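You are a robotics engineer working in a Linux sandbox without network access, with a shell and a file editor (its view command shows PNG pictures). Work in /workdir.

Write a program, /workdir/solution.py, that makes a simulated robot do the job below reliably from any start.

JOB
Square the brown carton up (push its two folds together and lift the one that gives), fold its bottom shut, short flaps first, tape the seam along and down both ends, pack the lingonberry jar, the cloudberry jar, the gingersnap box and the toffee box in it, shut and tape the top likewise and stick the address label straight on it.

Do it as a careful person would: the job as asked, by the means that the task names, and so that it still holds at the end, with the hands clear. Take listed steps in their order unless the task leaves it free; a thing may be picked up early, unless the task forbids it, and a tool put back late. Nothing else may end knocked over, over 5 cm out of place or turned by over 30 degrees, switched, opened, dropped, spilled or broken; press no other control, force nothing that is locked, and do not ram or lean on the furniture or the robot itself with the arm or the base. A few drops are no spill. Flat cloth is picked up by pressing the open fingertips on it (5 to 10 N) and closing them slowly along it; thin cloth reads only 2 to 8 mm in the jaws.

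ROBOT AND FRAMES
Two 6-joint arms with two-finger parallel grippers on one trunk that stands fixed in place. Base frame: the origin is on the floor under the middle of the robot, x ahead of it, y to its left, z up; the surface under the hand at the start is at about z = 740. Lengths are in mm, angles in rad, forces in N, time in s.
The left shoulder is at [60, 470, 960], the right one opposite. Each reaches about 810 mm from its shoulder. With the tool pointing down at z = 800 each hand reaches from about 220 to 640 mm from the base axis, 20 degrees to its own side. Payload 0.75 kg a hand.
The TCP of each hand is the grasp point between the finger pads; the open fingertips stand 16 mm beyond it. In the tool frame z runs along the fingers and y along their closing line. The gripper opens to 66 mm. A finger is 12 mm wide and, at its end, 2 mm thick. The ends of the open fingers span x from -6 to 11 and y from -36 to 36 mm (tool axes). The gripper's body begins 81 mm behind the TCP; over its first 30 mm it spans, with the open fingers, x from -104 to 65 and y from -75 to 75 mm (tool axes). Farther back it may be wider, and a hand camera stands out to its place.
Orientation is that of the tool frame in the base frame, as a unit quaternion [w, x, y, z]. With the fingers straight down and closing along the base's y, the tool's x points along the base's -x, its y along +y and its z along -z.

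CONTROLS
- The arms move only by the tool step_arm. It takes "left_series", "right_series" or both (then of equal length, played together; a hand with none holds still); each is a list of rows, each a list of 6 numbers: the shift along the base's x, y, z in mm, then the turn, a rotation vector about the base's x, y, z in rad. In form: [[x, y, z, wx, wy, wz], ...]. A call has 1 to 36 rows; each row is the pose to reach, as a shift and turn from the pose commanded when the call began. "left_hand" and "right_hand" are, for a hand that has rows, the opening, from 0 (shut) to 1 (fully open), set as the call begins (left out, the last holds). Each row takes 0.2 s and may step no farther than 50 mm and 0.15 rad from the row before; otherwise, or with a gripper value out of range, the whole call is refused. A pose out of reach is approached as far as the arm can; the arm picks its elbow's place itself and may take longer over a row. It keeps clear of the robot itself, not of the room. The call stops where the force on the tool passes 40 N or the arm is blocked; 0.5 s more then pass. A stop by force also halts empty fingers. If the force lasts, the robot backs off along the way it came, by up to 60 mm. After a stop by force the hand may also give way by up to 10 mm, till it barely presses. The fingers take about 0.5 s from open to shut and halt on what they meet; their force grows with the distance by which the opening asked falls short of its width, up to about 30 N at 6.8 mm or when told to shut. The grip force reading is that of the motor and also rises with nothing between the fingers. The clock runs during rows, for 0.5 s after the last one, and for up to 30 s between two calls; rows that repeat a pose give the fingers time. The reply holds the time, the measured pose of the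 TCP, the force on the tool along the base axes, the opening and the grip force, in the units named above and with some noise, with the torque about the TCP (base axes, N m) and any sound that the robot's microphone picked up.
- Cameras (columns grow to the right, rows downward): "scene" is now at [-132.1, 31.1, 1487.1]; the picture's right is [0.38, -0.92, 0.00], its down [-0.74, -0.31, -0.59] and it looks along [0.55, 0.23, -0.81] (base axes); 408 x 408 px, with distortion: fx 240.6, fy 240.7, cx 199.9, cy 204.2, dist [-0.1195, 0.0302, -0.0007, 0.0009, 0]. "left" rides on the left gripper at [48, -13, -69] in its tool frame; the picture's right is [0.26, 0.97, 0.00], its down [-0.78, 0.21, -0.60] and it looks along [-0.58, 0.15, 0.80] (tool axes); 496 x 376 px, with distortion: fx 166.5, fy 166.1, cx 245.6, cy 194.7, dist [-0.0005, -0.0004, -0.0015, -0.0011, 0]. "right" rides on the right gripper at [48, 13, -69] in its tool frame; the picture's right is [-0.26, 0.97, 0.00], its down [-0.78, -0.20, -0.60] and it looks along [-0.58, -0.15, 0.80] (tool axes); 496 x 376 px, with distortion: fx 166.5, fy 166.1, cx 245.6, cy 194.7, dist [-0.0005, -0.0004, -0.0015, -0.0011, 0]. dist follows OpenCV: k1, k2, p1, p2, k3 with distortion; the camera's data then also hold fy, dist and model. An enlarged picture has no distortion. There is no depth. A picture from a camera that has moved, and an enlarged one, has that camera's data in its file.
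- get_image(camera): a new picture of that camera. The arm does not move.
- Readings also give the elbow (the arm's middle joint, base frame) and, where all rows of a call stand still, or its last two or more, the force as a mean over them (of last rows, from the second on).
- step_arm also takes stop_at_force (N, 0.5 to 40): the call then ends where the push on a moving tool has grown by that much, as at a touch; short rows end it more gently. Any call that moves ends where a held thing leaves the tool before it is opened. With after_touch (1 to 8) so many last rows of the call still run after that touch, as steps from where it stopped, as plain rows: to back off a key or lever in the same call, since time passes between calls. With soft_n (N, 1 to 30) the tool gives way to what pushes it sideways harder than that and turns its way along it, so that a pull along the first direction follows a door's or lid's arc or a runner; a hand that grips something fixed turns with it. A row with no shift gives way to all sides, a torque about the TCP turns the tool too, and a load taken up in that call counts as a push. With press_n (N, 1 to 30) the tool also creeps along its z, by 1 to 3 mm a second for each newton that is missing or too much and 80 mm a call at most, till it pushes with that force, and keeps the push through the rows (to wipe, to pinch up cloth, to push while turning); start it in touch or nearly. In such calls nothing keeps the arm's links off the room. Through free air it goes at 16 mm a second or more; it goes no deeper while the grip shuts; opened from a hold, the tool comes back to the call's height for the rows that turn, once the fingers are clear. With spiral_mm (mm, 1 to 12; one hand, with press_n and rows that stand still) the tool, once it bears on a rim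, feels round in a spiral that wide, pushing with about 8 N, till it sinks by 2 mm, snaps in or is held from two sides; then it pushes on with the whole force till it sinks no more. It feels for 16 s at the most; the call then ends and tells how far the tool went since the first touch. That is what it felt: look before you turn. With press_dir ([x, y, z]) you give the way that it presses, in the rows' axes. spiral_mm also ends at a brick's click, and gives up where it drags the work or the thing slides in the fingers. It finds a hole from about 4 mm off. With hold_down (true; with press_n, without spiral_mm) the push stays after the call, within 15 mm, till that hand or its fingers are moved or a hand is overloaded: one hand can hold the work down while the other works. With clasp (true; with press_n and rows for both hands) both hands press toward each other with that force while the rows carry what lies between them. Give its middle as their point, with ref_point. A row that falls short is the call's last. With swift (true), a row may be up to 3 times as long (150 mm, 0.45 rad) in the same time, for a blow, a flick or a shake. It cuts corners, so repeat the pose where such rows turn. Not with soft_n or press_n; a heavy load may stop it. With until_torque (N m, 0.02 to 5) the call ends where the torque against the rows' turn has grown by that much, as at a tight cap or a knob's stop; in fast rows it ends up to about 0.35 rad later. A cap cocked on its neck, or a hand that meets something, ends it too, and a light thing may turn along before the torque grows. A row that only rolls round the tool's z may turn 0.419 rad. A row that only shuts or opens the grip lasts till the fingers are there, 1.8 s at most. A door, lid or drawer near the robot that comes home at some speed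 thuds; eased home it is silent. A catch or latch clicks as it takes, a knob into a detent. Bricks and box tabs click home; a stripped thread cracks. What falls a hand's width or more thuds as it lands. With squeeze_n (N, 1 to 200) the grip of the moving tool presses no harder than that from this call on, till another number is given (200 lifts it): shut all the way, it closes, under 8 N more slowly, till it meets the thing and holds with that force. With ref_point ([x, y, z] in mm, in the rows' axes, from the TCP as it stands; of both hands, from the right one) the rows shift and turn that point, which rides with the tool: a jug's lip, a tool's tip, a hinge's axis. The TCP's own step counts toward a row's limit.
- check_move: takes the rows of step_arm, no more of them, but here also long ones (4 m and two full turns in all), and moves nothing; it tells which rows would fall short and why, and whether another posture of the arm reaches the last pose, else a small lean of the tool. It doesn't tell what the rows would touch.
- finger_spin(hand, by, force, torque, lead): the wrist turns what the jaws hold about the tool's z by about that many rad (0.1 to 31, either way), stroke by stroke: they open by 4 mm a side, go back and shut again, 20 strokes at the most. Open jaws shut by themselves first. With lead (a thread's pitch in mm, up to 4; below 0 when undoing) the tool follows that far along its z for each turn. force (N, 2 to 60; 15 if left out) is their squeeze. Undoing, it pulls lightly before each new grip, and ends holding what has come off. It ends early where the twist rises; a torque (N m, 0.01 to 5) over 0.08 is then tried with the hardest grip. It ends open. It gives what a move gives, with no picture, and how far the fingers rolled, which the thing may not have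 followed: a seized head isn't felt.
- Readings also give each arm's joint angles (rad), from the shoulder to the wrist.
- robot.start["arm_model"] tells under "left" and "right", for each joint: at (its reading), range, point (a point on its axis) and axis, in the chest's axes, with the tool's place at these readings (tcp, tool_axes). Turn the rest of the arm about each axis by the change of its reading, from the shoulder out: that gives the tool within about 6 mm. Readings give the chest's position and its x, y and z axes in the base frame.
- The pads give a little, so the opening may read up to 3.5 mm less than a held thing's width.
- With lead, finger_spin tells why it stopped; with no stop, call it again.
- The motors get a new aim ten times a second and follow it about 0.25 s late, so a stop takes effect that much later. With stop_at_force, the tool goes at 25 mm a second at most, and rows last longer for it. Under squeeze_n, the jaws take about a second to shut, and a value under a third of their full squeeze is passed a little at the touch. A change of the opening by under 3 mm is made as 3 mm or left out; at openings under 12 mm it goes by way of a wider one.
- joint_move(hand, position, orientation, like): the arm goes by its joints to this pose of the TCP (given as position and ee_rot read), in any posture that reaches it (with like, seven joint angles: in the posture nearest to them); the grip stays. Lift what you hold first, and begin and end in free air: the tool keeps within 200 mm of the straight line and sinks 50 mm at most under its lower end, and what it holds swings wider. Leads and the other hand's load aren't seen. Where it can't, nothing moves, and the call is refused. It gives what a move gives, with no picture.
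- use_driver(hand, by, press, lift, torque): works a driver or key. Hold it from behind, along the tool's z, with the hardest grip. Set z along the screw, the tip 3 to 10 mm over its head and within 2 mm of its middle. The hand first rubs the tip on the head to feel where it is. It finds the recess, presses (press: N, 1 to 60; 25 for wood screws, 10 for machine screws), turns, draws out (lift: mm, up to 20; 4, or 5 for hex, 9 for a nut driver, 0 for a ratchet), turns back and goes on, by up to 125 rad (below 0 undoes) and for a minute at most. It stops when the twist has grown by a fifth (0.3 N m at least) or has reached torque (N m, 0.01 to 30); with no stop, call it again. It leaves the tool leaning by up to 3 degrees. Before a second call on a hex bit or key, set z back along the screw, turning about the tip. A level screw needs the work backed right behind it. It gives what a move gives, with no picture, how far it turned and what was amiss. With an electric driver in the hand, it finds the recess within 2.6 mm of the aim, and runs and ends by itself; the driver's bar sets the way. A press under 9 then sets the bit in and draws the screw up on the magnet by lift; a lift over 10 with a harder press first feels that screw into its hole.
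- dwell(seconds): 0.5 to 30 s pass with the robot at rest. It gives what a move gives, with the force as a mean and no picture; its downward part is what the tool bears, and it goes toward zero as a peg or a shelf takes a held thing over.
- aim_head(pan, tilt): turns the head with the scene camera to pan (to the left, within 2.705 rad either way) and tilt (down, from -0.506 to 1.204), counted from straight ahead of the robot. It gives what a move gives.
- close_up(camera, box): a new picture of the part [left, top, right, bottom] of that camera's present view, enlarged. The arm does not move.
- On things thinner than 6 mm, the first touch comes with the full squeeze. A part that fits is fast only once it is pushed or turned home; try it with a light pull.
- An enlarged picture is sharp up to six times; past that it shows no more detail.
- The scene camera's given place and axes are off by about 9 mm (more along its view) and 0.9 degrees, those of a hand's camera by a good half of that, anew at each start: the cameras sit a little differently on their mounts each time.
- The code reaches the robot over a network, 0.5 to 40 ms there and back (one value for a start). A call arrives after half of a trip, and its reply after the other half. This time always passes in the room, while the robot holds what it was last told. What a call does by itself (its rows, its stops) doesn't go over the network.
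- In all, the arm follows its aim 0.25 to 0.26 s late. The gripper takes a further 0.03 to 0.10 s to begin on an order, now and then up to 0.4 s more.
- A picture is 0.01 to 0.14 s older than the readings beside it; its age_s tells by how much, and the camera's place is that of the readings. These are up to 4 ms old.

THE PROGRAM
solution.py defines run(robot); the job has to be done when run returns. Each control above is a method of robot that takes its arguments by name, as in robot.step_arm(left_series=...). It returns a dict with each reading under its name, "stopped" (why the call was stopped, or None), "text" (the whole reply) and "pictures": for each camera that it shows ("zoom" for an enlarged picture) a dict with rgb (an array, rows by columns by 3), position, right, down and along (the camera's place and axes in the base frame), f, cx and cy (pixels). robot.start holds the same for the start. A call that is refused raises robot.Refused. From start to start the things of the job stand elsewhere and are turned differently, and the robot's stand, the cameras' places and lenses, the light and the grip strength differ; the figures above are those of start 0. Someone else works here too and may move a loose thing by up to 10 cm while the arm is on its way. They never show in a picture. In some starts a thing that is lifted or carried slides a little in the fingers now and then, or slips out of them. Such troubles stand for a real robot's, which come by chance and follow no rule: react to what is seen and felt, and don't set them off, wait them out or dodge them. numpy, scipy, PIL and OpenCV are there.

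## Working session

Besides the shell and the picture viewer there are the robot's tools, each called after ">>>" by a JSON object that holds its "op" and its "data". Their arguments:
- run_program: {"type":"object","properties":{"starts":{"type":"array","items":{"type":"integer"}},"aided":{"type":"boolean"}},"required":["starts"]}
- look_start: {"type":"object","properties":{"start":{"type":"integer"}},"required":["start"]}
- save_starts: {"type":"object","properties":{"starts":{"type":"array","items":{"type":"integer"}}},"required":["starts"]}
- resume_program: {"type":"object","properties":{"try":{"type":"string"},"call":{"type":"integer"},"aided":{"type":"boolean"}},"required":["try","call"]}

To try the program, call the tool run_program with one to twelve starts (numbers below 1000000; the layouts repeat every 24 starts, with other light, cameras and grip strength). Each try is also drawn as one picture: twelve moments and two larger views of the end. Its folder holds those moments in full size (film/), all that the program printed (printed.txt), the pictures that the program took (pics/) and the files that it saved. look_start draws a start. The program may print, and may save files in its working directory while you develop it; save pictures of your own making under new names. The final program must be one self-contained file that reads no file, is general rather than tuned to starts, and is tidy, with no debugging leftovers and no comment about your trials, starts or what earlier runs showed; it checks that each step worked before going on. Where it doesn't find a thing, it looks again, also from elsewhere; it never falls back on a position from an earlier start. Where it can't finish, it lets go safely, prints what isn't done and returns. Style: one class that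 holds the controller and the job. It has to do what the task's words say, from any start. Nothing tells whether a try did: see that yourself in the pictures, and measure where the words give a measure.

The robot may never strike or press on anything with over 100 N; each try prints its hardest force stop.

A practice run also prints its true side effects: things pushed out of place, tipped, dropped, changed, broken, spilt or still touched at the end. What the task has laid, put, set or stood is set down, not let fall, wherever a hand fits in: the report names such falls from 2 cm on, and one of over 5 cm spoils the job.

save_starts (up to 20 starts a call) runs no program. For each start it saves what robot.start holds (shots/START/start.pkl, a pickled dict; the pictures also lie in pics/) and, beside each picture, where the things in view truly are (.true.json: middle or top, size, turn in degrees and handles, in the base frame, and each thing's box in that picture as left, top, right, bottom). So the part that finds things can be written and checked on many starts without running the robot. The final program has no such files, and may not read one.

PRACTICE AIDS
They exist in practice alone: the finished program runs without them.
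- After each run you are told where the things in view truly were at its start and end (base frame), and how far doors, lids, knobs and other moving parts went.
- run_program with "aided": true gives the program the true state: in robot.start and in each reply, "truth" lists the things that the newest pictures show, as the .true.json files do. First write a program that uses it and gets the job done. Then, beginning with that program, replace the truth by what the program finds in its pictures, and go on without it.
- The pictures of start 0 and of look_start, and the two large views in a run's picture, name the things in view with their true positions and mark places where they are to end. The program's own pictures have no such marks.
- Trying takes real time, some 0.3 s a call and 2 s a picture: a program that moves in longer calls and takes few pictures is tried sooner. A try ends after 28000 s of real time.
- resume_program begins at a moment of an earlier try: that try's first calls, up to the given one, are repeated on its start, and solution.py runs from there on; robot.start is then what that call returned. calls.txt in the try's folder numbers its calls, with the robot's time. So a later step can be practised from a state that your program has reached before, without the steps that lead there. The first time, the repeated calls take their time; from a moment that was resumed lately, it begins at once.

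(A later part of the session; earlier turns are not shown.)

```bash
cd /workdir/dev; cat c2_cal.py c3_plan.py
```

```text
class Calib:
    MAP_ORIGIN, MAP_STEP, MAP_SIZE = vec(900, 720, TABLE), 1.5, (1040, 480)

    # ----------------------------------------------------------- calibration

    def table_map(self, view):
        return resample(view, self.MAP_ORIGIN, vec(0, -self.MAP_STEP, 0), vec(-self.MAP_STEP, 0, 0), self.MAP_SIZE)

    def map_points(self, pixels):
        return self.MAP_ORIGIN - self.MAP_STEP * np.column_stack([pixels[:, 1], pixels[:, 0], 0 * pixels[:, 0]])

    @staticmethod
    def grain(image):
        """The wood's pattern without the shading, and where there is wood."""
        f = image.astype(np.float32) + 4
        wood = (f[..., 0] > 1.08 * f[..., 1]) & (f[..., 1] > 1.05 * f[..., 2]) & (f[..., 0] > 35)
        wood = cv2.erode(wood.astype(np.uint8), np.ones((5, 5), np.uint8)).astype(np.float32)
        level = np.log(f[..., 1] + f[..., 2]) * wood
        fine, coarse = (cv2.GaussianBlur(level, (0, 0), s) / (cv2.GaussianBlur(wood, (0, 0), s) + 1e-4) for s in (1, 6))
        return np.clip(fine - coarse, -0.1, 0.1) * wood, wood

    def match_grain(self, reference, view, search):
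        """Pixels of a hand's picture, and the points of the table's map that they show."""
        pattern, wood = self.grain(self.table_map(view))
        half, pairs = 14, []
        edge = half + search
        for v in range(edge, self.MAP_SIZE[1] - edge, 12):
            for u in range(edge, self.MAP_SIZE[0] - edge, 12):
                patch = np.s_[v - half:v + half + 1, u - half:u + half + 1]
                away = self.MAP_ORIGIN - self.MAP_STEP * vec(v, u, 0) - view['position']
                if math.hypot(away[0], away[1]) > -1.8 * away[2] or wood[patch].mean() < 0.95:
                    continue
                score = cv2.matchTemplate(reference[v - edge:v + edge + 1, u - edge:u + edge + 1], pattern[patch],
                                          cv2.TM_CCOEFF_NORMED)
                _, best, _, (i, j) = cv2.minMaxLoc(score)
                if best < 0.55 or not (0 < i < 2 * search and 0 < j < 2 * search):
                    continue
                bend_u, bend_v = 2 * best - score[j, i - 1] - score[j, i + 1], 2 * best - score[j - 1, i] - score[j + 1, i]
                if min(bend_u, bend_v) > 0.01:
                    pairs.append((u, v, u + i - search + (score[j, i + 1] - score[j, i - 1]) / (2 * bend_u),
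                                  v + j - search + (score[j + 1, i] - score[j - 1, i]) / (2 * bend_v)))
        return np.array(pairs, float).reshape(-1, 4)

    def register(self, reference, view, search):
        """Tie a hand's picture to the table's map: pixels and map points, or None."""
        x = np.zeros(6)
        for reach in (search, 8, 4):
            current = displaced(view, view['position'] + x[:3], turn(x[3:]))
            pairs = self.match_grain(reference, current, reach)
            if len(pairs) < 12:
                return None
            pixels, points = project(current, self.map_points(pairs[:, :2])), self.map_points(pairs[:, 2:])
            good = np.ones(len(pairs), bool)
            if reach == search:
                good = cv2.estimateAffine2D(pairs[:, :2].copy(), pairs[:, 2:].copy(), ransacReprojThreshold=3)[1][:, 0] > 0

            def misses(x, keep):
                return project(displaced(view, view['position'] + x[:3], turn(x[3:])), points[keep]) - pixels[keep]

            x = least_squares(lambda x: np.r_[misses(x, good).ravel(), x[:3] / 30, x[3:] / 0.1], x, loss='cauchy',
                              f_scale=0.6, x_scale=[1, 1, 1, 0.004, 0.004, 0.004]).x
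        good = np.linalg.norm(misses(x, slice(None)), axis=1) < 1.0
        if good.sum() < max(14, 0.5 * len(good)):
            return None
        keep = np.flatnonzero(good)[np.linspace(0, good.sum() - 1, min(30, good.sum())).astype(int)]
        return pixels[keep], points[keep]

    def adjust(self, overview, ties):
        """Fit the joints' and the cameras' errors to all the ties between the hands' pictures and the overview."""
        spread = np.r_[6, 6, 14, [0.011] * 3, *[np.r_[0.02, 0.015, 0.015, [0.04] * 3, 4, 4, 6, [0.007] * 3]] * 2]

        def misses(x):
            scene = self.corrected('scene', overview, mount=x[:6])
            out = [x / spread]
            for hand, picture, q, pixels, scene_pixels in ties:
                own = x[6:18] if hand == 'left' else x[18:]
                view = self.corrected(hand, picture, q, own[:6], own[6:])
                out.append((project(view, on_level(scene, scene_pixels, TABLE)) - pixels).ravel() / 3)
            return np.concatenate(out)

        first = np.r_[self.mount_error['scene'], *[np.r_[self.joint_error[h], self.mount_error[h]] for h in HANDS]]
        fit = least_squares(misses, first, loss='soft_l1', f_scale=0.5, x_scale=spread)
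        self.mount_error['scene'] = fit.x[:6]
        for hand, own in zip(HANDS, (fit.x[6:18], fit.x[18:])):
            self.aim[hand] = self.aim[hand] + own[:6] - self.joint_error[hand]
            self.joint_error[hand], self.mount_error[hand] = own[:6], own[6:]
        return 3 * np.median(np.abs(fit.fun[len(spread):]))

    def calibrate(self):
        """The hands' cameras and the head's camera look at the same wood from several postures."""
        self.park(*HANDS)
        self.call('aim_head', pan=0.0, tilt=0.85)
        overview = self.picture('scene')
        self.tiles = []
        mosaic = np.zeros(self.MAP_SIZE[::-1] + (3,), np.uint8)
        for y in (380, -30, -440):
            u, v = project(overview, vec(470, y, TABLE))[0]
            u = np.clip(u, 63, overview['rgb'].shape[1] - 63)
            self.tiles.append(self.enlarged('scene', (u - 62, v - 62, u + 62, v + 62)))
            part = self.table_map(self.tiles[-1])
            seen = cv2.erode(part.max(axis=2), np.ones((5, 5), np.uint8)) > 0
            mosaic[seen] = part[seen]
        reference, _ = self.grain(mosaic)
        ties = []
        postures = ((420, 440, 960, 0, 85, 0), (430, 330, 940, 50, 60, 10), (400, 400, 930, 30, 70, 95),
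                    (330, 190, 940, 85, 65, 60), (400, 170, 930, 65, 50, -20), (470, 300, 920, 20, 55, -85),
                    (500, 450, 900, -20, 65, -60), (380, 330, 910, 80, 95, 0), (420, 260, 930, 95, 35, 100))
        for x, y, z, heading, dip, roll in postures:
            self.travel({h: self.posture(h, (vec(x, -s * y, z), tool(s * heading, dip, -s * roll))) for h, s in SIDE.items()})
            for hand in HANDS:
                picture = self.picture(hand)
                known = any(t[0] == hand for t in ties)
                guess = self.corrected(hand, picture)
                drift = self.corrected('scene', overview)
                centre = np.r_[guess['position'][:2], TABLE]
                offset = on_level(overview, project(drift, centre), TABLE)[0] - centre
                guess['position'] = guess['position'] + offset
                found = self.register(reference, guess, 20 if known else 40)
                print(hand, None if found is None else len(found[0]))
                if found is not None:
                    ties.append((hand, picture, self.read_joints(hand), found[0], project(overview, found[1])))
            if ties:
                miss = self.adjust(overview, ties)
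        self.ties, self.overview = ties, overview
        print('miss', miss)
        if min(sum(t[0] == h for t in ties) for h in HANDS) < 4 or miss > 2.0:
            raise Failed('the hands could not be calibrated on the table')


class Planner:
    BODY = [block((-300, -640, 0), (178, 640, 838))] + [block((-90, y - 110, 800), (135, y + 110, 1000)) for y in (-470, 470)]
    PALM = [block((-38, -76, -101), (19, 76, -76)), block((-115, -22, -141), (-38, 22, -95)),
            block((19, -30, -92), (65, 30, -72)), block((-32, -38, -137), (24, 38, -101)),
            block((-28, -30, -225), (28, 30, -137))]
    PALM_SKIN = skin(PALM, 26)
    FOREARM = skin([block((-30, -32, -28), (290, 32, 28))], 45)

    # -------------------------------------------------------------- planning

    @staticmethod
    def finger_points(opening):
        """Points on the fingers, and which of them belong to the tips."""
        points = []
        for z in (16, 4, -8, -21, -34, -48, -62, -76):
            low, high = np.interp(z, (-57, 16), (-27, -6)), np.interp(z, (-57, 16), (27, 11))
            for y in (opening / 2, min(76, opening / 2 + 3 + 0.466 * (16 - z))):
                points += [(x, s * y, z) for x in (low, high) for s in (1, -1)]
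        points = np.array(points)
        return points, points[:, 2] > -25

    def arm_boxes(self, hand, q, opening=None, held=None):
        elbow, _, upper, fore, _, _ = arm_frames(hand, q)
        half = (self.opening[hand] if opening is None else opening) / 2
        fingers = [block((-13, -half - 14, -10), (16, half + 14, 16)), block((-27, -half - 38, -76), (27, half + 38, -10))]
        return (placed(forward(hand, q), self.PALM + fingers + (self.held[hand] if held is None else held))
                + placed((elbow, fore), [block((-35, -35, -32), (300, 35, 32))])
                + placed((shoulder_of(hand), upper), [block((-35, -50, 0), (80, 50, 330))]))

    def obstacles(self, *without):
        return self.BODY + [b for name, boxes in self.world.items() if name not in without for b in boxes]

    def clearance(self, hand, track, avoid, touch=None, opening=None, held=None):
        """The arm's least distance from the boxes and the table at each posture.
        With `touch`, the fingertips and what they hold may meet those boxes and the table."""
        elbow, wrist, upper, fore, _, axes = arm_frames(hand, np.asarray(track))
        ahead = np.cross(upper[..., 1], UP)
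        fingers, tips = self.finger_points(self.opening[hand] if opening is None else opening)
        held = self.held[hand] if held is None else held
        ends = np.concatenate([fingers[tips]] + ([skin(held, 24)] if held else []))
        turned = np.swapaxes(axes, 1, 2)
        origin = (wrist + 200 * axes[..., 2])[:, None]
        body = origin + np.concatenate([fingers[~tips], self.PALM_SKIN]) @ turned
        ends = origin + ends @ turned
        forearm = elbow[:, None] + self.FOREARM @ np.swapaxes(fore, 1, 2)
        strict = avoid + list(touch or ())
        least = np.min([gaps(body, strict), gaps(forearm, strict), body[..., 2].min(axis=1) - TABLE,
                        gaps(ends, avoid), np.einsum('ij,ij->i', wrist - shoulder_of(hand), ahead) - 70], axis=0)
        if hand == 'right' and self.grasp is not None:      # the gun would swivel in a steep hand
            least = np.minimum(least, 300 * (0.66 - np.abs(axes[:, 2, 2])))
        return least if touch is not None else np.minimum(least, ends[..., 2].min(axis=1) - TABLE)

    def rate(self, paths, avoid, touch=None, openings=None, held=None, beat=-np.inf, bends=None):
        """How well the hands can follow their poses: the least room (mm) to limits and obstacles, and the tracks."""
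        openings, held, score, tracks = openings or {}, held or {}, 40.0, {}
        options = {}
        for hand, poses in subdivide(paths, 30, 0.17).items():
            options[hand] = []
            for bend in (bends[hand],) if bends else (1, -1):
                track, room = inverse(hand, *poses, bend)
                room = room.min() - 60 * max(0.0, np.abs(np.diff(track, axis=0)).max() - 0.5) - 4 * (bend < 0)
                options[hand].append((room, bend, track))
            score = min(score, max(options[hand])[0])
        for hand, found in options.items():
            if score <= beat:
                return score, None
            tracks[hand] = max(found)[2]
            score = min(score, self.clearance(hand, tracks[hand], avoid, touch, openings.get(hand), held.get(hand)).min())
        if len(tracks) == 2 and score > beat:
            for k in np.unique(np.linspace(0, len(tracks['left']) - 1, 6).astype(int)):
                right = self.arm_boxes('right', tracks['right'][k], openings.get('right'), held.get('right'))
                score = min(score, 12 + self.clearance('left', tracks['left'][k:k + 1], [], right, openings.get('left'), []).min())
        return score, tracks

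    def choose(self, variants, avoid, touch=None, enough=20.0, **options):
        """The best of (key, paths) pairs, or the first with enough room: its room, key, paths and tracks."""
        best = (-np.inf, None, None, None)
        for key, paths in variants:
            score, tracks = self.rate(paths, avoid, touch, beat=best[0] + 0.5, **options)
            if score > best[0] + 0.5:
                best = (score, key, paths, tracks)
                if score >= enough:
                    break
        return best

    def free_way(self, hand, goal, avoid, opening):
        """Postures from the arm's present one to `goal` between which it is clear of everything."""
        for margin, tries in ((28, 0), (16, 0), (20, 150), (8, 400)):
            way = self.search_way(hand, goal, avoid, opening, margin, tries)
            if way is not None:
                return way
        raise Failed(f'the {hand} arm finds no free way')

    def search_way(self, hand, goal, avoid, opening, margin, tries):
        start = self.aim[hand]
        ends = np.minimum(self.clearance(hand, [start, goal], avoid, opening=opening) - 1.5, margin)
        tips = forward(hand, np.array([start, goal]))[0]

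        def clear(a, b):
            way = np.linspace(a, b, 2 + int(np.abs((b - a) * (1.3, 1.3, 1, 0.5, 0.6, 0.4)).sum() / 0.04))
            away = np.linalg.norm(forward(hand, way)[0][:, None] - tips, axis=2)
            need = np.minimum((ends + np.maximum(away - 15, 0) * margin / 200).min(axis=1), margin)
            for part in (slice(None, None, 5), slice(None)):
                if (self.clearance(hand, way[part], avoid, opening=opening) < need[part]).any():
                    return False
            return True

        def exits(q):
            """Postures just above or behind one."""
            pose, found = forward(hand, q), [q]
            for up, back in ((50, 0), (0, 60), (60, 60), (130, 0), (130, 90), (220, 40)):
                near, room = inverse(hand, *raised(backed(pose, back), up), np.sign(q[4]))
                if room > 0 and np.abs(near - q).max() < 1.2:
                    found.append(near)
            found += [q + vec(0, -lift, 0, 0, 0, 0) for lift in (0.2, 0.45, 0.8) if q[1] - lift > -1.2]
            return [e for e in found if e is q or clear(q, e)]

        def length(way):
            return np.abs(np.diff(way, axis=0) * (1.3, 1.3, 1, 0.5, 0.6, 0.5)).max(axis=1).sum() + 0.03 * len(way)

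        if clear(start, goal):
            return [goal]
        first, last = exits(start), exits(goal)
        for way in sorted(([start, a, b, goal] for a in first for b in last), key=length):
            if clear(way[1], way[2]):
                return way[1:]
        random = np.random.default_rng(1)
        for attempt in range(tries):
            a, b = first[random.integers(len(first))], last[random.integers(len(last))]
            middle = (a + b) / 2 + vec(0, -0.35, 0, 0, 0, 0) + random.normal(size=6) * (0.15 + attempt / 500)
            middle = np.clip(middle, JOINT_RANGE[:, 0] + 0.2, JOINT_RANGE[:, 1] - 0.2)
            if self.clearance(hand, [middle], avoid, opening=opening)[0] > margin and clear(a, middle) and clear(middle, b):
                return [a, middle, b, goal]
        return None

    def sweep(self, hand, way, pace):
        """A track through postures, easing in and out."""
        way = np.array([self.aim[hand], *way])
        fine = np.concatenate([way[:1]] + [np.linspace(a, b, 25)[1:] for a, b in zip(way, way[1:])])
        p, r = forward(hand, fine)
        steps = np.max([np.linalg.norm(np.diff(p, axis=0), axis=1) / 42, np.abs(np.diff(fine, axis=0)).max(axis=1) / 0.14,
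                        np.linalg.norm(turn_of(r[1:] @ np.swapaxes(r[:-1], 1, 2)), axis=1) / 0.125], axis=0)
        rows = np.r_[0, np.cumsum(steps + 1e-6)] / pace
        marks = np.r_[np.linspace(0, rows[-1], math.ceil(rows[-1]) + 1)[1:-1], rows[-1] - min(0.3, rows[-1] / 3), rows[-1]]
        return list(np.column_stack([np.interp(marks, rows, fine[:, j]) for j in range(6)]))

    def travel(self, goals, grips=None, pace=1.0, without=()):
        """Go to joint angles through free air, both arms at once where they keep clear of each other."""
        grips = grips or {}
        avoid = self.obstacles(*without)
        widths = {**self.opening, **grips}
        if len(goals) == 2:
            tracks = {h: self.sweep(h, self.free_way(h, q, avoid, widths[h]), pace) for h, q in goals.items()}
            pairs = [[t[min(k, len(t) - 1)] for t in (tracks['left'], tracks['right'])]
                     for k in range(max(len(t) for t in tracks.values()))]
            apart = [self.clearance('left', [a], self.arm_boxes('right', b), opening=66)[0] for a, b in pairs]
            if min(apart) < min(25, apart[0] - 2, apart[-1] - 2):
                for hand in sorted(goals, key=lambda h: SIDE[h] * forward(h, goals[h])[0][1]):
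                    self.travel({hand: goals[hand]}, {hand: grips[hand]} if hand in grips else None, pace, without)
                return
        else:
            tracks = {h: self.sweep(h, self.free_way(h, q, avoid + self.arm_boxes(OTHER[h], self.aim[OTHER[h]]), widths[h]), pace)
                      for h, q in goals.items()}
        if not self.play(tracks, grips):
            raise Failed('an arm met something on its way')
        for hand, q in goals.items():
            if np.abs(self.joints(hand) - q).max() > 0.15:
                self.resync(hand)
                raise Failed(f'the {hand} arm did not get where it was sent')

    def posture(self, hand, pose):
        (q, room), (flipped, other) = inverse(hand, *pose, 1), inverse(hand, *pose, -1)
        if max(room, other) < 0:
            raise Failed(f'the {hand} hand cannot reach {np.round(pose[0])}')
        return q if room > 0 else flipped

    def park(self, *hands, pace=1.0):
        self.travel({h: self.posture(h, (vec(300, -520 * SIDE[h], 1090), DOWN)) for h in hands}, pace=pace)
```

```bash
cd /workdir/dev; cat c4_shape.py c5_job.py
```

```text
CARD = 3.5
SIDES = ('near', 'right', 'far', 'left')
END = 103.5                                 # from the carton's middle to the outside of an end wall
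BOTTOM_UP, UPRIGHT = 175.0, 108.0           # height of the shut end above the table
ROLLER, ROLLER_RADIUS = vec(141.5, -50.5, 0), 12.0
FIRST, LAST = 154.0, -172.0                 # where the roller begins and ends on the carton's outline
TAPING = {'left': 1, 'right': -1}           # the sides to which the wrists are bent
GUN_HEIGHT = 29.0                           # of its middle plane when it lies on its side
GUN = [block((-153, -29, -18), (-14, -7, 18)), block((-14, -16, -27), (94, 33, 29)), block((16, -46, -27), (64, 63, 29)),
       block((-2, -34, -27), (82, 51, 29)), block((70, -45, -29), (135, -20, 29)), block((128, -63, -29), (154, -26, 29))]
GUN_PINCH = (vec(-38, -18, -4), tool(180))  # the hand on the handle, its camera toward the nose
GUN_GRASP = relative(GUN_PINCH, (np.zeros(3), np.eye(3)))


def lying_carton(x, y, yaw, lean=90.0, shut=False):
    """The carton on a long wall whose middle is at x, y; its `upper` end faces the robot."""
    floor = (vec(x, y, TABLE), rz(yaw))
    return {'floor': floor, 'frame': within(floor, (vec(70 * cos(lean), 0, CARD + 70 * sin(lean)), rx(90))), 'lean': lean,
            'upper': np.zeros(4), 'lower': np.full(4, 90.0 * shut), 'top': None}


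def standing_carton(x, y, yaw, top, upper=(0, 0, 0, 0), lean=90.0):
    floor = (vec(x, y, TABLE), rz(yaw))
    return {'floor': floor, 'frame': raised(floor, top - 54), 'lean': lean, 'upper': vec(*upper),
            'lower': np.full(4, 90.0 * (top == UPRIGHT)), 'top': top}


def carton_panels(carton):
    """Walls and flaps as boxes, by side and part."""
    slant = 70 * vec(cos(carton['lean']), sin(carton['lean']), 0)
    panels = {}
    for k, side in enumerate(SIDES):
        long, way = k % 2 == 0, 1 if k in (1, 2) else -1
        half, height = (100, 50.5) if long else (70, 47.0)
        wall = within(carton['frame'], (way * (slant if long else vec(100, 0, 0)),
                                        rz(180 * (k // 2) + (0 if long else carton['lean']))))
        panels[side, 'wall'] = placed(wall, [block((-half, -CARD, -height), (half, 0, height))])[0]
        for part, way in (('upper', 1), ('lower', -1)):
            hinge = within(wall, (way * height * UP, rx(-way * carton[part][k])))
            panels[side, part] = placed(hinge, [block((2.5 - half, -CARD, 0), (half - 2.5, 0, 70 * way))])[0]
    return panels


def carton_boxes(carton, *without):
    """The carton's panels, but for the upper flaps of the sides named."""
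    return [b for (side, part), b in carton_panels(carton).items() if part != 'upper' or side not in without]


def on_floor(carton, poses):
    """A list of {hand: pose} in the carton's floor frame as a path for each hand."""
    return {h: [within(carton['floor'], p[h]) for p in poses] for h in poses[0]}


def lifted(poses, by):
    return {h: raised(p, by) for h, p in poses.items()}


def facing(hand, dip, skew=0.0, roll=0.0):
    """Tool axes, in the carton's floor frame, of a hand that points at the carton from its own end."""
    return tool(90 + 90 * SIDE[hand] + skew, dip, roll)


def carried(carton, goal, part, lift):
    """The carton's frame part of the way to its goal, with its lowest edge `lift` above the table."""
    (p0, r0), (p1, r1) = carton['frame'], goal['frame']
    axes = turn(part * turn_of(r1 @ r0.T)) @ r0
    lowest = ((skin(carton_boxes(carton), 500) - p0) @ r0 @ axes[2]).min()
    return vec(*(p0 + part * (p1 - p0))[:2], TABLE + lift - lowest), axes


def outline(top, way):
    """The roller's middle, and the outward normal, `way` mm from the middle of the seam, over the edge and down the end."""
    flat, radius = END - 6, ROLLER_RADIUS + 5
    angle = np.clip((abs(way) - flat) / radius, 0, math.pi / 2)
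    normal = vec(np.sign(way) * math.sin(angle), 0, math.cos(angle))
    down = max(0.0, abs(way) - flat - radius * math.pi / 2)
    return vec(np.clip(way, -flat, flat), 0, top - 5 - down) + radius * normal, normal


def leading(axes, normal, spots):
    """Of the tool's spots the one that first meets a face with this normal."""
    return min(spots, key=lambda s: normal @ axes @ vec(*s))


class Moves:
    # ------------------------------------------------- the hands at the carton
    # Poses are in the carton's floor frame: x along it to the right, y away from the robot, z up from the table.

    @staticmethod
    def at_folds(lean, squeeze, across=0.0, height=None):
        """The left fingertips stop the left fold, and the right ones push the right fold up along its arc."""
        dip = np.interp(lean, (30, 80), (62, 42))
        stop = vec(-97 - np.interp(lean, (45, 88), (0, 5)) - 17 * sin(dip), across, 0.5)
        fold = vec(100 + 140 * cos(lean) - squeeze, across, 4 + 140 * sin(lean) if height is None else height)
        return {'left': reaching(stop, facing('left', dip), (11, 0, TIP)),
                'right': reaching(fold, facing('right', 55), (-6, 0, TIP))}

    @staticmethod
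    def over_square(lean, across=0.0):
        """The hands squeeze the carton past square, while it rocks up on its right lower edge."""
        rock = np.interp(lean, (108, 150), (0, 34))
        along, out = (vec(cos(a), 0, sin(a)) for a in (lean - rock, lean - rock + 90))
        edge = vec(100, across, 4)
        left = edge + 200 * vec(-cos(rock), 0, sin(rock)) + 11 * along + 0.5 * out
        right = edge + np.interp(lean, (115, 135), (140, 130)) * along + 3 * out
        return {'left': reaching(left, facing('left', np.interp(lean, (90, 112, 150), (42, 37, 15))), (-6, 0, TIP)),
                'right': reaching(right, facing('right', 55), (-6, 0, TIP))}

    @staticmethod
    def at_short_flaps(top, angle, skew=0.0):
        """The upper finger of each open hand on a short flap; the lower one stays outside the wall."""
        dip, radius = np.interp(angle, (90, 135, 145), (58, 66, 70)), np.interp(angle, (90, 105), (52, 50))
        poses = {}
        for hand, side in SIDE.items():
            axes = facing(hand, dip, skew * (hand == 'left'), 90 * side)
            upper = np.sign(axes[2, 1])
            normal = vec(side * cos(angle), 0, sin(angle))
            point = vec(side * (100 - radius * sin(angle)), 0, top - 7 + radius * cos(angle)) + CARD * normal
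            poses[hand] = reaching(point, axes, leading(axes, normal, [(2.5, y * upper, TIP) for y in (33, 35)]))
        return poses

    @staticmethod
    def at_long_flaps(top, angle, radius, skews, dip=50.0, inside=False):
        """The shut left hand on the near flap and the shut right hand on the far one."""
        poses = {}
        for (hand, side), skew in zip(SIDE.items(), skews):
            axes = facing(hand, dip, skew)
            normal = vec(0, side * cos(angle), sin(angle))
            point = vec(side * np.interp(angle, (45, 80), (0, 8)), side * (70 - radius * sin(angle)), top - CARD + radius * cos(angle))
            corners = [(x, y, TIP) for x in (-6, 11) for y in (-3, 3)]
            poses[hand] = (reaching(point, axes, leading(axes, -normal, corners)) if inside
                           else reaching(point + CARD * normal, axes, leading(axes, normal, corners)))
        return poses

    @staticmethod
    def on_top(top, x, height, skew=0.0, dip=45.0, y=0.0):
        """The open left hand astride the seam."""
        return {'left': reaching(vec(x, y, top + height), facing('left', dip, skew), (11, 0, TIP))}

    @staticmethod
    def at_seam(grasp, top, way, lean, off=0.0, y=0.0):
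        """The right hand with the gun's roller `off` the carton's outline; at lean 0 the gun's nose points down."""
        middle, normal = outline(top, way)
        axes = np.column_stack([(sin(lean), 0, -cos(lean)), (cos(lean), 0, sin(lean)), (0, -1, 0)])
        return {'right': carrier((middle + off * normal + vec(0, y, 0) - axes @ ROLLER, axes), grasp)}

    @staticmethod
    def at_end_walls(angle, squeeze, lift, away, roll):
        """Level hands clasp the carton near its shut bottom and roll it away from the robot."""
        held = vec(0, -50, 146)
        lowest = min((rx(-angle) @ (vec(0, y, z) - held))[2] for y in (-73.5, 73.5) for z in (0, BOTTOM_UP))
        return {h: reaching(vec(s * (END - squeeze), held[1] + away * angle / 90, lift - lowest),
                            facing(h, 2, 0, s * (angle - roll)), (0, 0, TIP)) for h, s in SIDE.items()}

    # ------------------------------------------------------------ the variants

    def short_flap_ways(self, carton):
        for skew in (0, 12):
            poses = [self.at_short_flaps(carton['top'], a, skew) for a in (-25, 30, 90, 135, 160)]
            yield skew, on_floor(carton, [lifted(poses[0], 55)] + poses)

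    def long_flap_ways(self, carton):
        for skews in ((25, 25), (25, 8), (12, 0)):
            start = min(carton['upper'][0], carton['upper'][2]) - 22
            poses = [self.at_long_flaps(carton['top'], a, r, skews) for a, r in ((start, 58), (0, 55), (45, 55), (95, 42))]
            yield skews, on_floor(carton, [lifted(poses[0], 50)] + poses)

    def first_end_ways(self, carton, grasp):
        top = carton['top']
        for lean in (-72, -62):
            gun = [self.at_seam(grasp, top, *p) for p in ((FIRST, lean, 25), (FIRST, lean), (124, lean), (95, -20), (25, 0))]
            for skew, dip in ((0, 45), (0, 37), (15, 37)):
                hold = self.on_top(top, -12, 0, skew, dip)
                yield (lean, skew, dip), on_floor(carton, [{**hold, **g} for g in gun])

    def last_end_ways(self, carton, grasp):
        top = carton['top']
        for begin in (-126, -142, -158):
            for lean in (82, 72, 62):
                gun = [self.at_seam(grasp, top, way, lean) for way in (begin, LAST)]
                for hold in ((20, 0, 20, 50), (-20, 0, 0, 58), (10, 0, 35, 40), (20, 0, -40, 50), (15, 0, -15, 45)):
                    yield (begin, lean, hold), on_floor(carton, [{**self.on_top(top, *hold), **g} for g in gun])

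    def tip_ways(self, carton, goal):
        """A hand pinches a flap and carries the carton to its goal."""
        frames = [carried(carton, goal, part, 12) for part in np.linspace(0, 1, 9)]
        frames = [carton['frame'], *frames, goal['frame']]
        panels = carton_panels(carton)
        pinches = [('far', 0, rz(180) @ facing('right', dip)) for dip in (70, 55)]
        pinches += [('right', across, rz(-90) @ rx(-90) @ tool(90, dip)) for dip, across in ((48, -13), (35, 5), (25, 25))]
        for k, (side, across, axes) in enumerate(pinches):
            pinch = within(relative(carton['frame'], panels[side, 'upper']), (vec(across, 0, 18), axes))
            path = [within(f, pinch) for f in frames]
            yield k, {'right': [backed(path[0], 46), *path, raised(path[-1], 50)]}

    @staticmethod
    def gun_ways(gun):
        """The right hand takes the lying gun by its handle and rolls it up on its tape, so that it can't swivel."""
        for skew in (0, -6, 6, -12, 12):
            for way in (-1, 1):
                grasp = relative((GUN_PINCH[0], rz(skew) @ GUN_PINCH[1]), (np.zeros(3), np.eye(3)))
                path = [carrier((vec(*gun[0][:2], TABLE + (63 if way < 0 else 50) * sin(a) + GUN_HEIGHT * cos(a)), gun[1] @ rx(-way * a)),
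                                GUN_GRASP if a else grasp) for a in (0, 15, 30, 45, 58)]
                yield (skew, way), {'right': [raised(path[0], 70), *path, raised(path[-1], 130)]}

    def roll_over_ways(self, carton):
        for away in (170, 120, 220):
            for roll in (60, 30, 90):
                poses = [self.at_end_walls(0, -30, 40, away, roll)]
                poses += [self.at_end_walls(a, 4, 8 * (0 < a < 90), away, roll) for a in (0, 25, 50, 75, 90)]
                yield (away, roll), on_floor(carton, poses + [self.at_end_walls(90, -25, 40, away, roll)])

    def rate_spot(self, carton, beat):
        """How much room the hands have to shut and tape the carton where it stands."""
        shut = {**carton, 'upper': np.full(4, 90.0)}
        avoid = self.obstacles('carton', *(ITEMS if carton['top'] == UPRIGHT else ()))
        free = self.obstacles('carton', 'gun', *(ITEMS if carton['top'] == UPRIGHT else ()))
        gun = {'held': {'right': placed(GUN_GRASP, GUN)}, 'openings': {'left': 66, 'right': 22}, 'bends': TAPING}
        jobs = [('last', self.last_end_ways(shut, GUN_GRASP), free, carton_boxes(shut), gun),
                ('first', self.first_end_ways(shut, GUN_GRASP), free, carton_boxes(shut), gun),
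                ('short', self.short_flap_ways(carton), avoid, [], {'openings': dict.fromkeys(HANDS, 66)}),
                ('long', self.long_flap_ways(carton), avoid, [], {'openings': dict.fromkeys(HANDS, 0)})]
        if carton['top'] == BOTTOM_UP:
            jobs.append(('roll', self.roll_over_ways(shut), avoid, [], {'openings': dict.fromkeys(HANDS, 26)}))
        room = gaps(skin(carton_boxes(shut), 30)[None], self.obstacles('carton'))[0]
        self.notes = {'foot': round(room)}
        for name, ways, boxes, touch, options in jobs:
            if room <= beat:
                break
            best = self.choose(ways, boxes, touch, **options)
            self.notes[name] = round(best[0]), best[1]
            room = min(room, best[0])
        return room


class Job:
    # ----------------------------------------------------------------- steps

    def set_carton(self, carton):
        self.carton = carton
        self.world['carton'] = carton_boxes(carton)

    def pick(self, what, ways, grips, touch=(), without=(), **options):
        """The way with the most room for a step."""
        room, key, paths, tracks = self.choose(ways, self.obstacles('carton', *without), list(touch), openings=grips, **options)
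        print(what, key, round(room))
        if room < -6:
            raise Failed(f'there is no room to {what}')
        return key, paths, {h: t[0] for h, t in tracks.items()}

    def work(self, poses, **options):
        """Follow poses that are given in the carton's floor frame."""
        return self.follow(on_floor(self.carton, poses), **options)

    def tip_up(self, goal):
        _, paths, starts = self.pick('stand the carton up', self.tip_ways(self.carton, goal), dict.fromkeys(HANDS, 30))
        (hand, path), = paths.items()
        self.park(OTHER[hand])
        self.travel(starts, {hand: 30})
        self.settle(hand)
        self.follow({hand: path[1:2]}, stride=8)
        self.grip({hand: 0})
        self.follow({hand: path[2:-2]}, stride=15)
        self.follow({hand: path[-2:-1]}, stride=4)
        self.grip({hand: 30})
        self.follow({hand: path[-1:]}, stride=12)
        self.set_carton(goal)
        self.park(hand)
        self.see_carton()

    def fold_short_flaps(self):
        top = self.carton['top']
        skew, _, starts = self.pick('fold the short flaps', self.short_flap_ways(self.carton), dict.fromkeys(HANDS, 66))
        self.travel(starts, dict.fromkeys(HANDS, 66))
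        self.work([self.at_short_flaps(top, -25, skew)])
        self.work([self.at_short_flaps(top, a, skew) for a in range(-15, 136, 15)], stride=10)
        self.work([self.at_short_flaps(top, a, skew) for a in (145, 155, 163)], stride=4)
        self.call('dwell', seconds=6)
        poses = [self.at_short_flaps(top, a, skew) for a in (135, 110, 80, 50)]
        self.work(poses + [lifted(poses[-1], 50)], stride=12)
        self.carton['upper'][[1, 3]] = 90
        self.see_carton()

    def fold_long_flaps(self):
        top = self.carton['top']
        skews, paths, starts = self.pick('fold the long flaps', self.long_flap_ways(self.carton), dict.fromkeys(HANDS, 0))
        self.travel(starts, dict.fromkeys(HANDS, 0))
        self.follow({h: p[1:2] for h, p in paths.items()})
        arc = [(a, 55) for a in (-40, -20, -5, 10, 25, 45) if a > min(self.carton['upper'][[0, 2]]) - 15]
        self.work([self.at_long_flaps(top, a, r, skews) for a, r in arc + [(60, 50), (75, 45), (90, 42), (95, 42)]], stride=8)
        self.call('dwell', seconds=5)
        poses = [self.at_long_flaps(top, a, r, skews) for a, r in ((70, 45), (45, 50), (30, 55))]
        self.work(poses + [lifted(poses[-1], 50)], stride=12)
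        self.carton['upper'][[0, 2]] = 57
        self.see_carton()

    def take_gun(self):
        self.see_gun()
        _, paths, starts = self.pick('take the tape gun', self.gun_ways(self.gun), {'right': 45}, without=('gun',), bends={'right': 1}, enough=5)
        path = paths['right']
        self.travel(starts, {'right': 45})
        self.follow({'right': [raised(path[1], 35)]})
        self.settle('right')
        self.follow({'right': path[1:2]}, stride=10)
        self.grip({'right': 0}, 5)
        del self.world['gun']
        self.follow({'right': path[2:-1]}, stride=10, swing=0.06)
        self.grasp, self.held['right'] = GUN_GRASP, placed(GUN_GRASP, GUN)
        self.opening['right'] = 22
        self.follow({'right': path[-1:]}, stride=12)

    def roller(self):
        """The roller's middle in the carton's floor frame, as the arm's readings have it."""
        return relative(self.carton['floor'], within(within(self.pose('right'), self.grasp), (ROLLER, np.eye(3))))[0]

    def guide(self, *stations, **options):
        """Take the roller through stations (way, lean, off), and note how far it strays from the seam."""
        self.work([self.at_seam(self.grasp, self.carton['top'], *s, y=self.steer) for s in stations], **options)
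        self.steer = np.clip(self.steer - 0.8 * self.roller()[1], -16, 16)

    def stick(self, way, lean):
        """Press the roller on till the tape is heard to take; gives the depth of the push."""
        self.guide((way, lean, 8), stride=10, rest=1)
        middle, normal = outline(self.carton['top'], way)
        for off in np.arange(0, -30, -3):
            self.guide((way, lean, off), stride=3, rest=1)
            push = (self.roller() - middle) @ normal - off
            print('   stick', off, round(push, 1), self.heard())
            if 'rip' in self.heard() or push > 16:
                return off - 2
        raise Failed('the tape does not take')

    def hold_down(self, x, skew, dip, clear):
        top = self.carton['top']
        above = backed(within(self.carton['floor'], self.on_top(top, x, clear, skew, dip)['left']), 25)
        self.travel({'left': self.posture('left', above)}, {'left': 66})
        self.work([self.on_top(top, x, z, skew, dip) for z in (clear, -24)], stride=9)

    def let_go(self):
        self.shift('left', 36 * UP, stride=9)
        self.follow({'left': [backed(self.aimed('left'), 50)]})

    def tape(self):
        shut = {**self.carton, 'upper': np.full(4, 90.0)}
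        grips = {'left': 66, 'right': 22}
        (lean, skew, dip), _, starts = self.pick('tape the right end', self.first_end_ways(shut, self.grasp), grips,
                                                 carton_boxes(shut), bends=TAPING)
        self.travel({'right': starts['right']}, pace=0.6)
        self.hold_down(-12, skew, dip, 45)
        self.see_carton()
        self.see_grasp()
        self.steer = 0.0
        off = self.stick(FIRST, lean); self.gun_rep('stuck')
        self.guide((122, lean, off), stride=6); self.gun_rep('wall')
        self.guide((122, lean, 12), (110, 0.7 * lean, 18), (90, -15, 18), stride=8); self.gun_rep('over')
        off = self.stick(90, -15); self.gun_rep('top')
        for way in (60, 25):
            self.guide((way, 0, off), stride=8); self.gun_rep('way')
        self.snap(within(shut['floor'],(vec(50,0,shut['top']),np.eye(3)))[0],400,'mid'); self.dump('mid')
        self.let_go()
        self.set_carton({**self.carton, 'upper': np.full(4, 90.0)})
        self.park('left')
        for way in (-15, -55, -92):
            self.guide((way, 15, off), stride=8); self.gun_rep('way')
        self.see_carton()
        (begin, lean, (x, _, skew, dip)), _, _ = self.pick('tape the left end', self.last_end_ways(self.carton, self.grasp), grips,
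                                                           carton_boxes(self.carton), bends=TAPING, enough=16)
        self.guide((-108, 20, off / 2), (-124, 30, 10), stride=5); self.gun_rep('past')
        self.guide((-124, lean, 14), (begin, lean, 14), stride=10); self.gun_rep('hover')
        self.hold_down(x, skew, dip, 12); self.gun_rep('held'); self.dump('held')
        off = self.stick(begin, lean); self.gun_rep('stuck')
        self.guide((LAST, lean, off), stride=6); self.gun_rep('down')
        self.guide((LAST, lean, 16), stride=5)
        self.let_go()
        self.park('left')
        self.shift('right', 120 * UP, stride=10); self.gun_rep('up')
```

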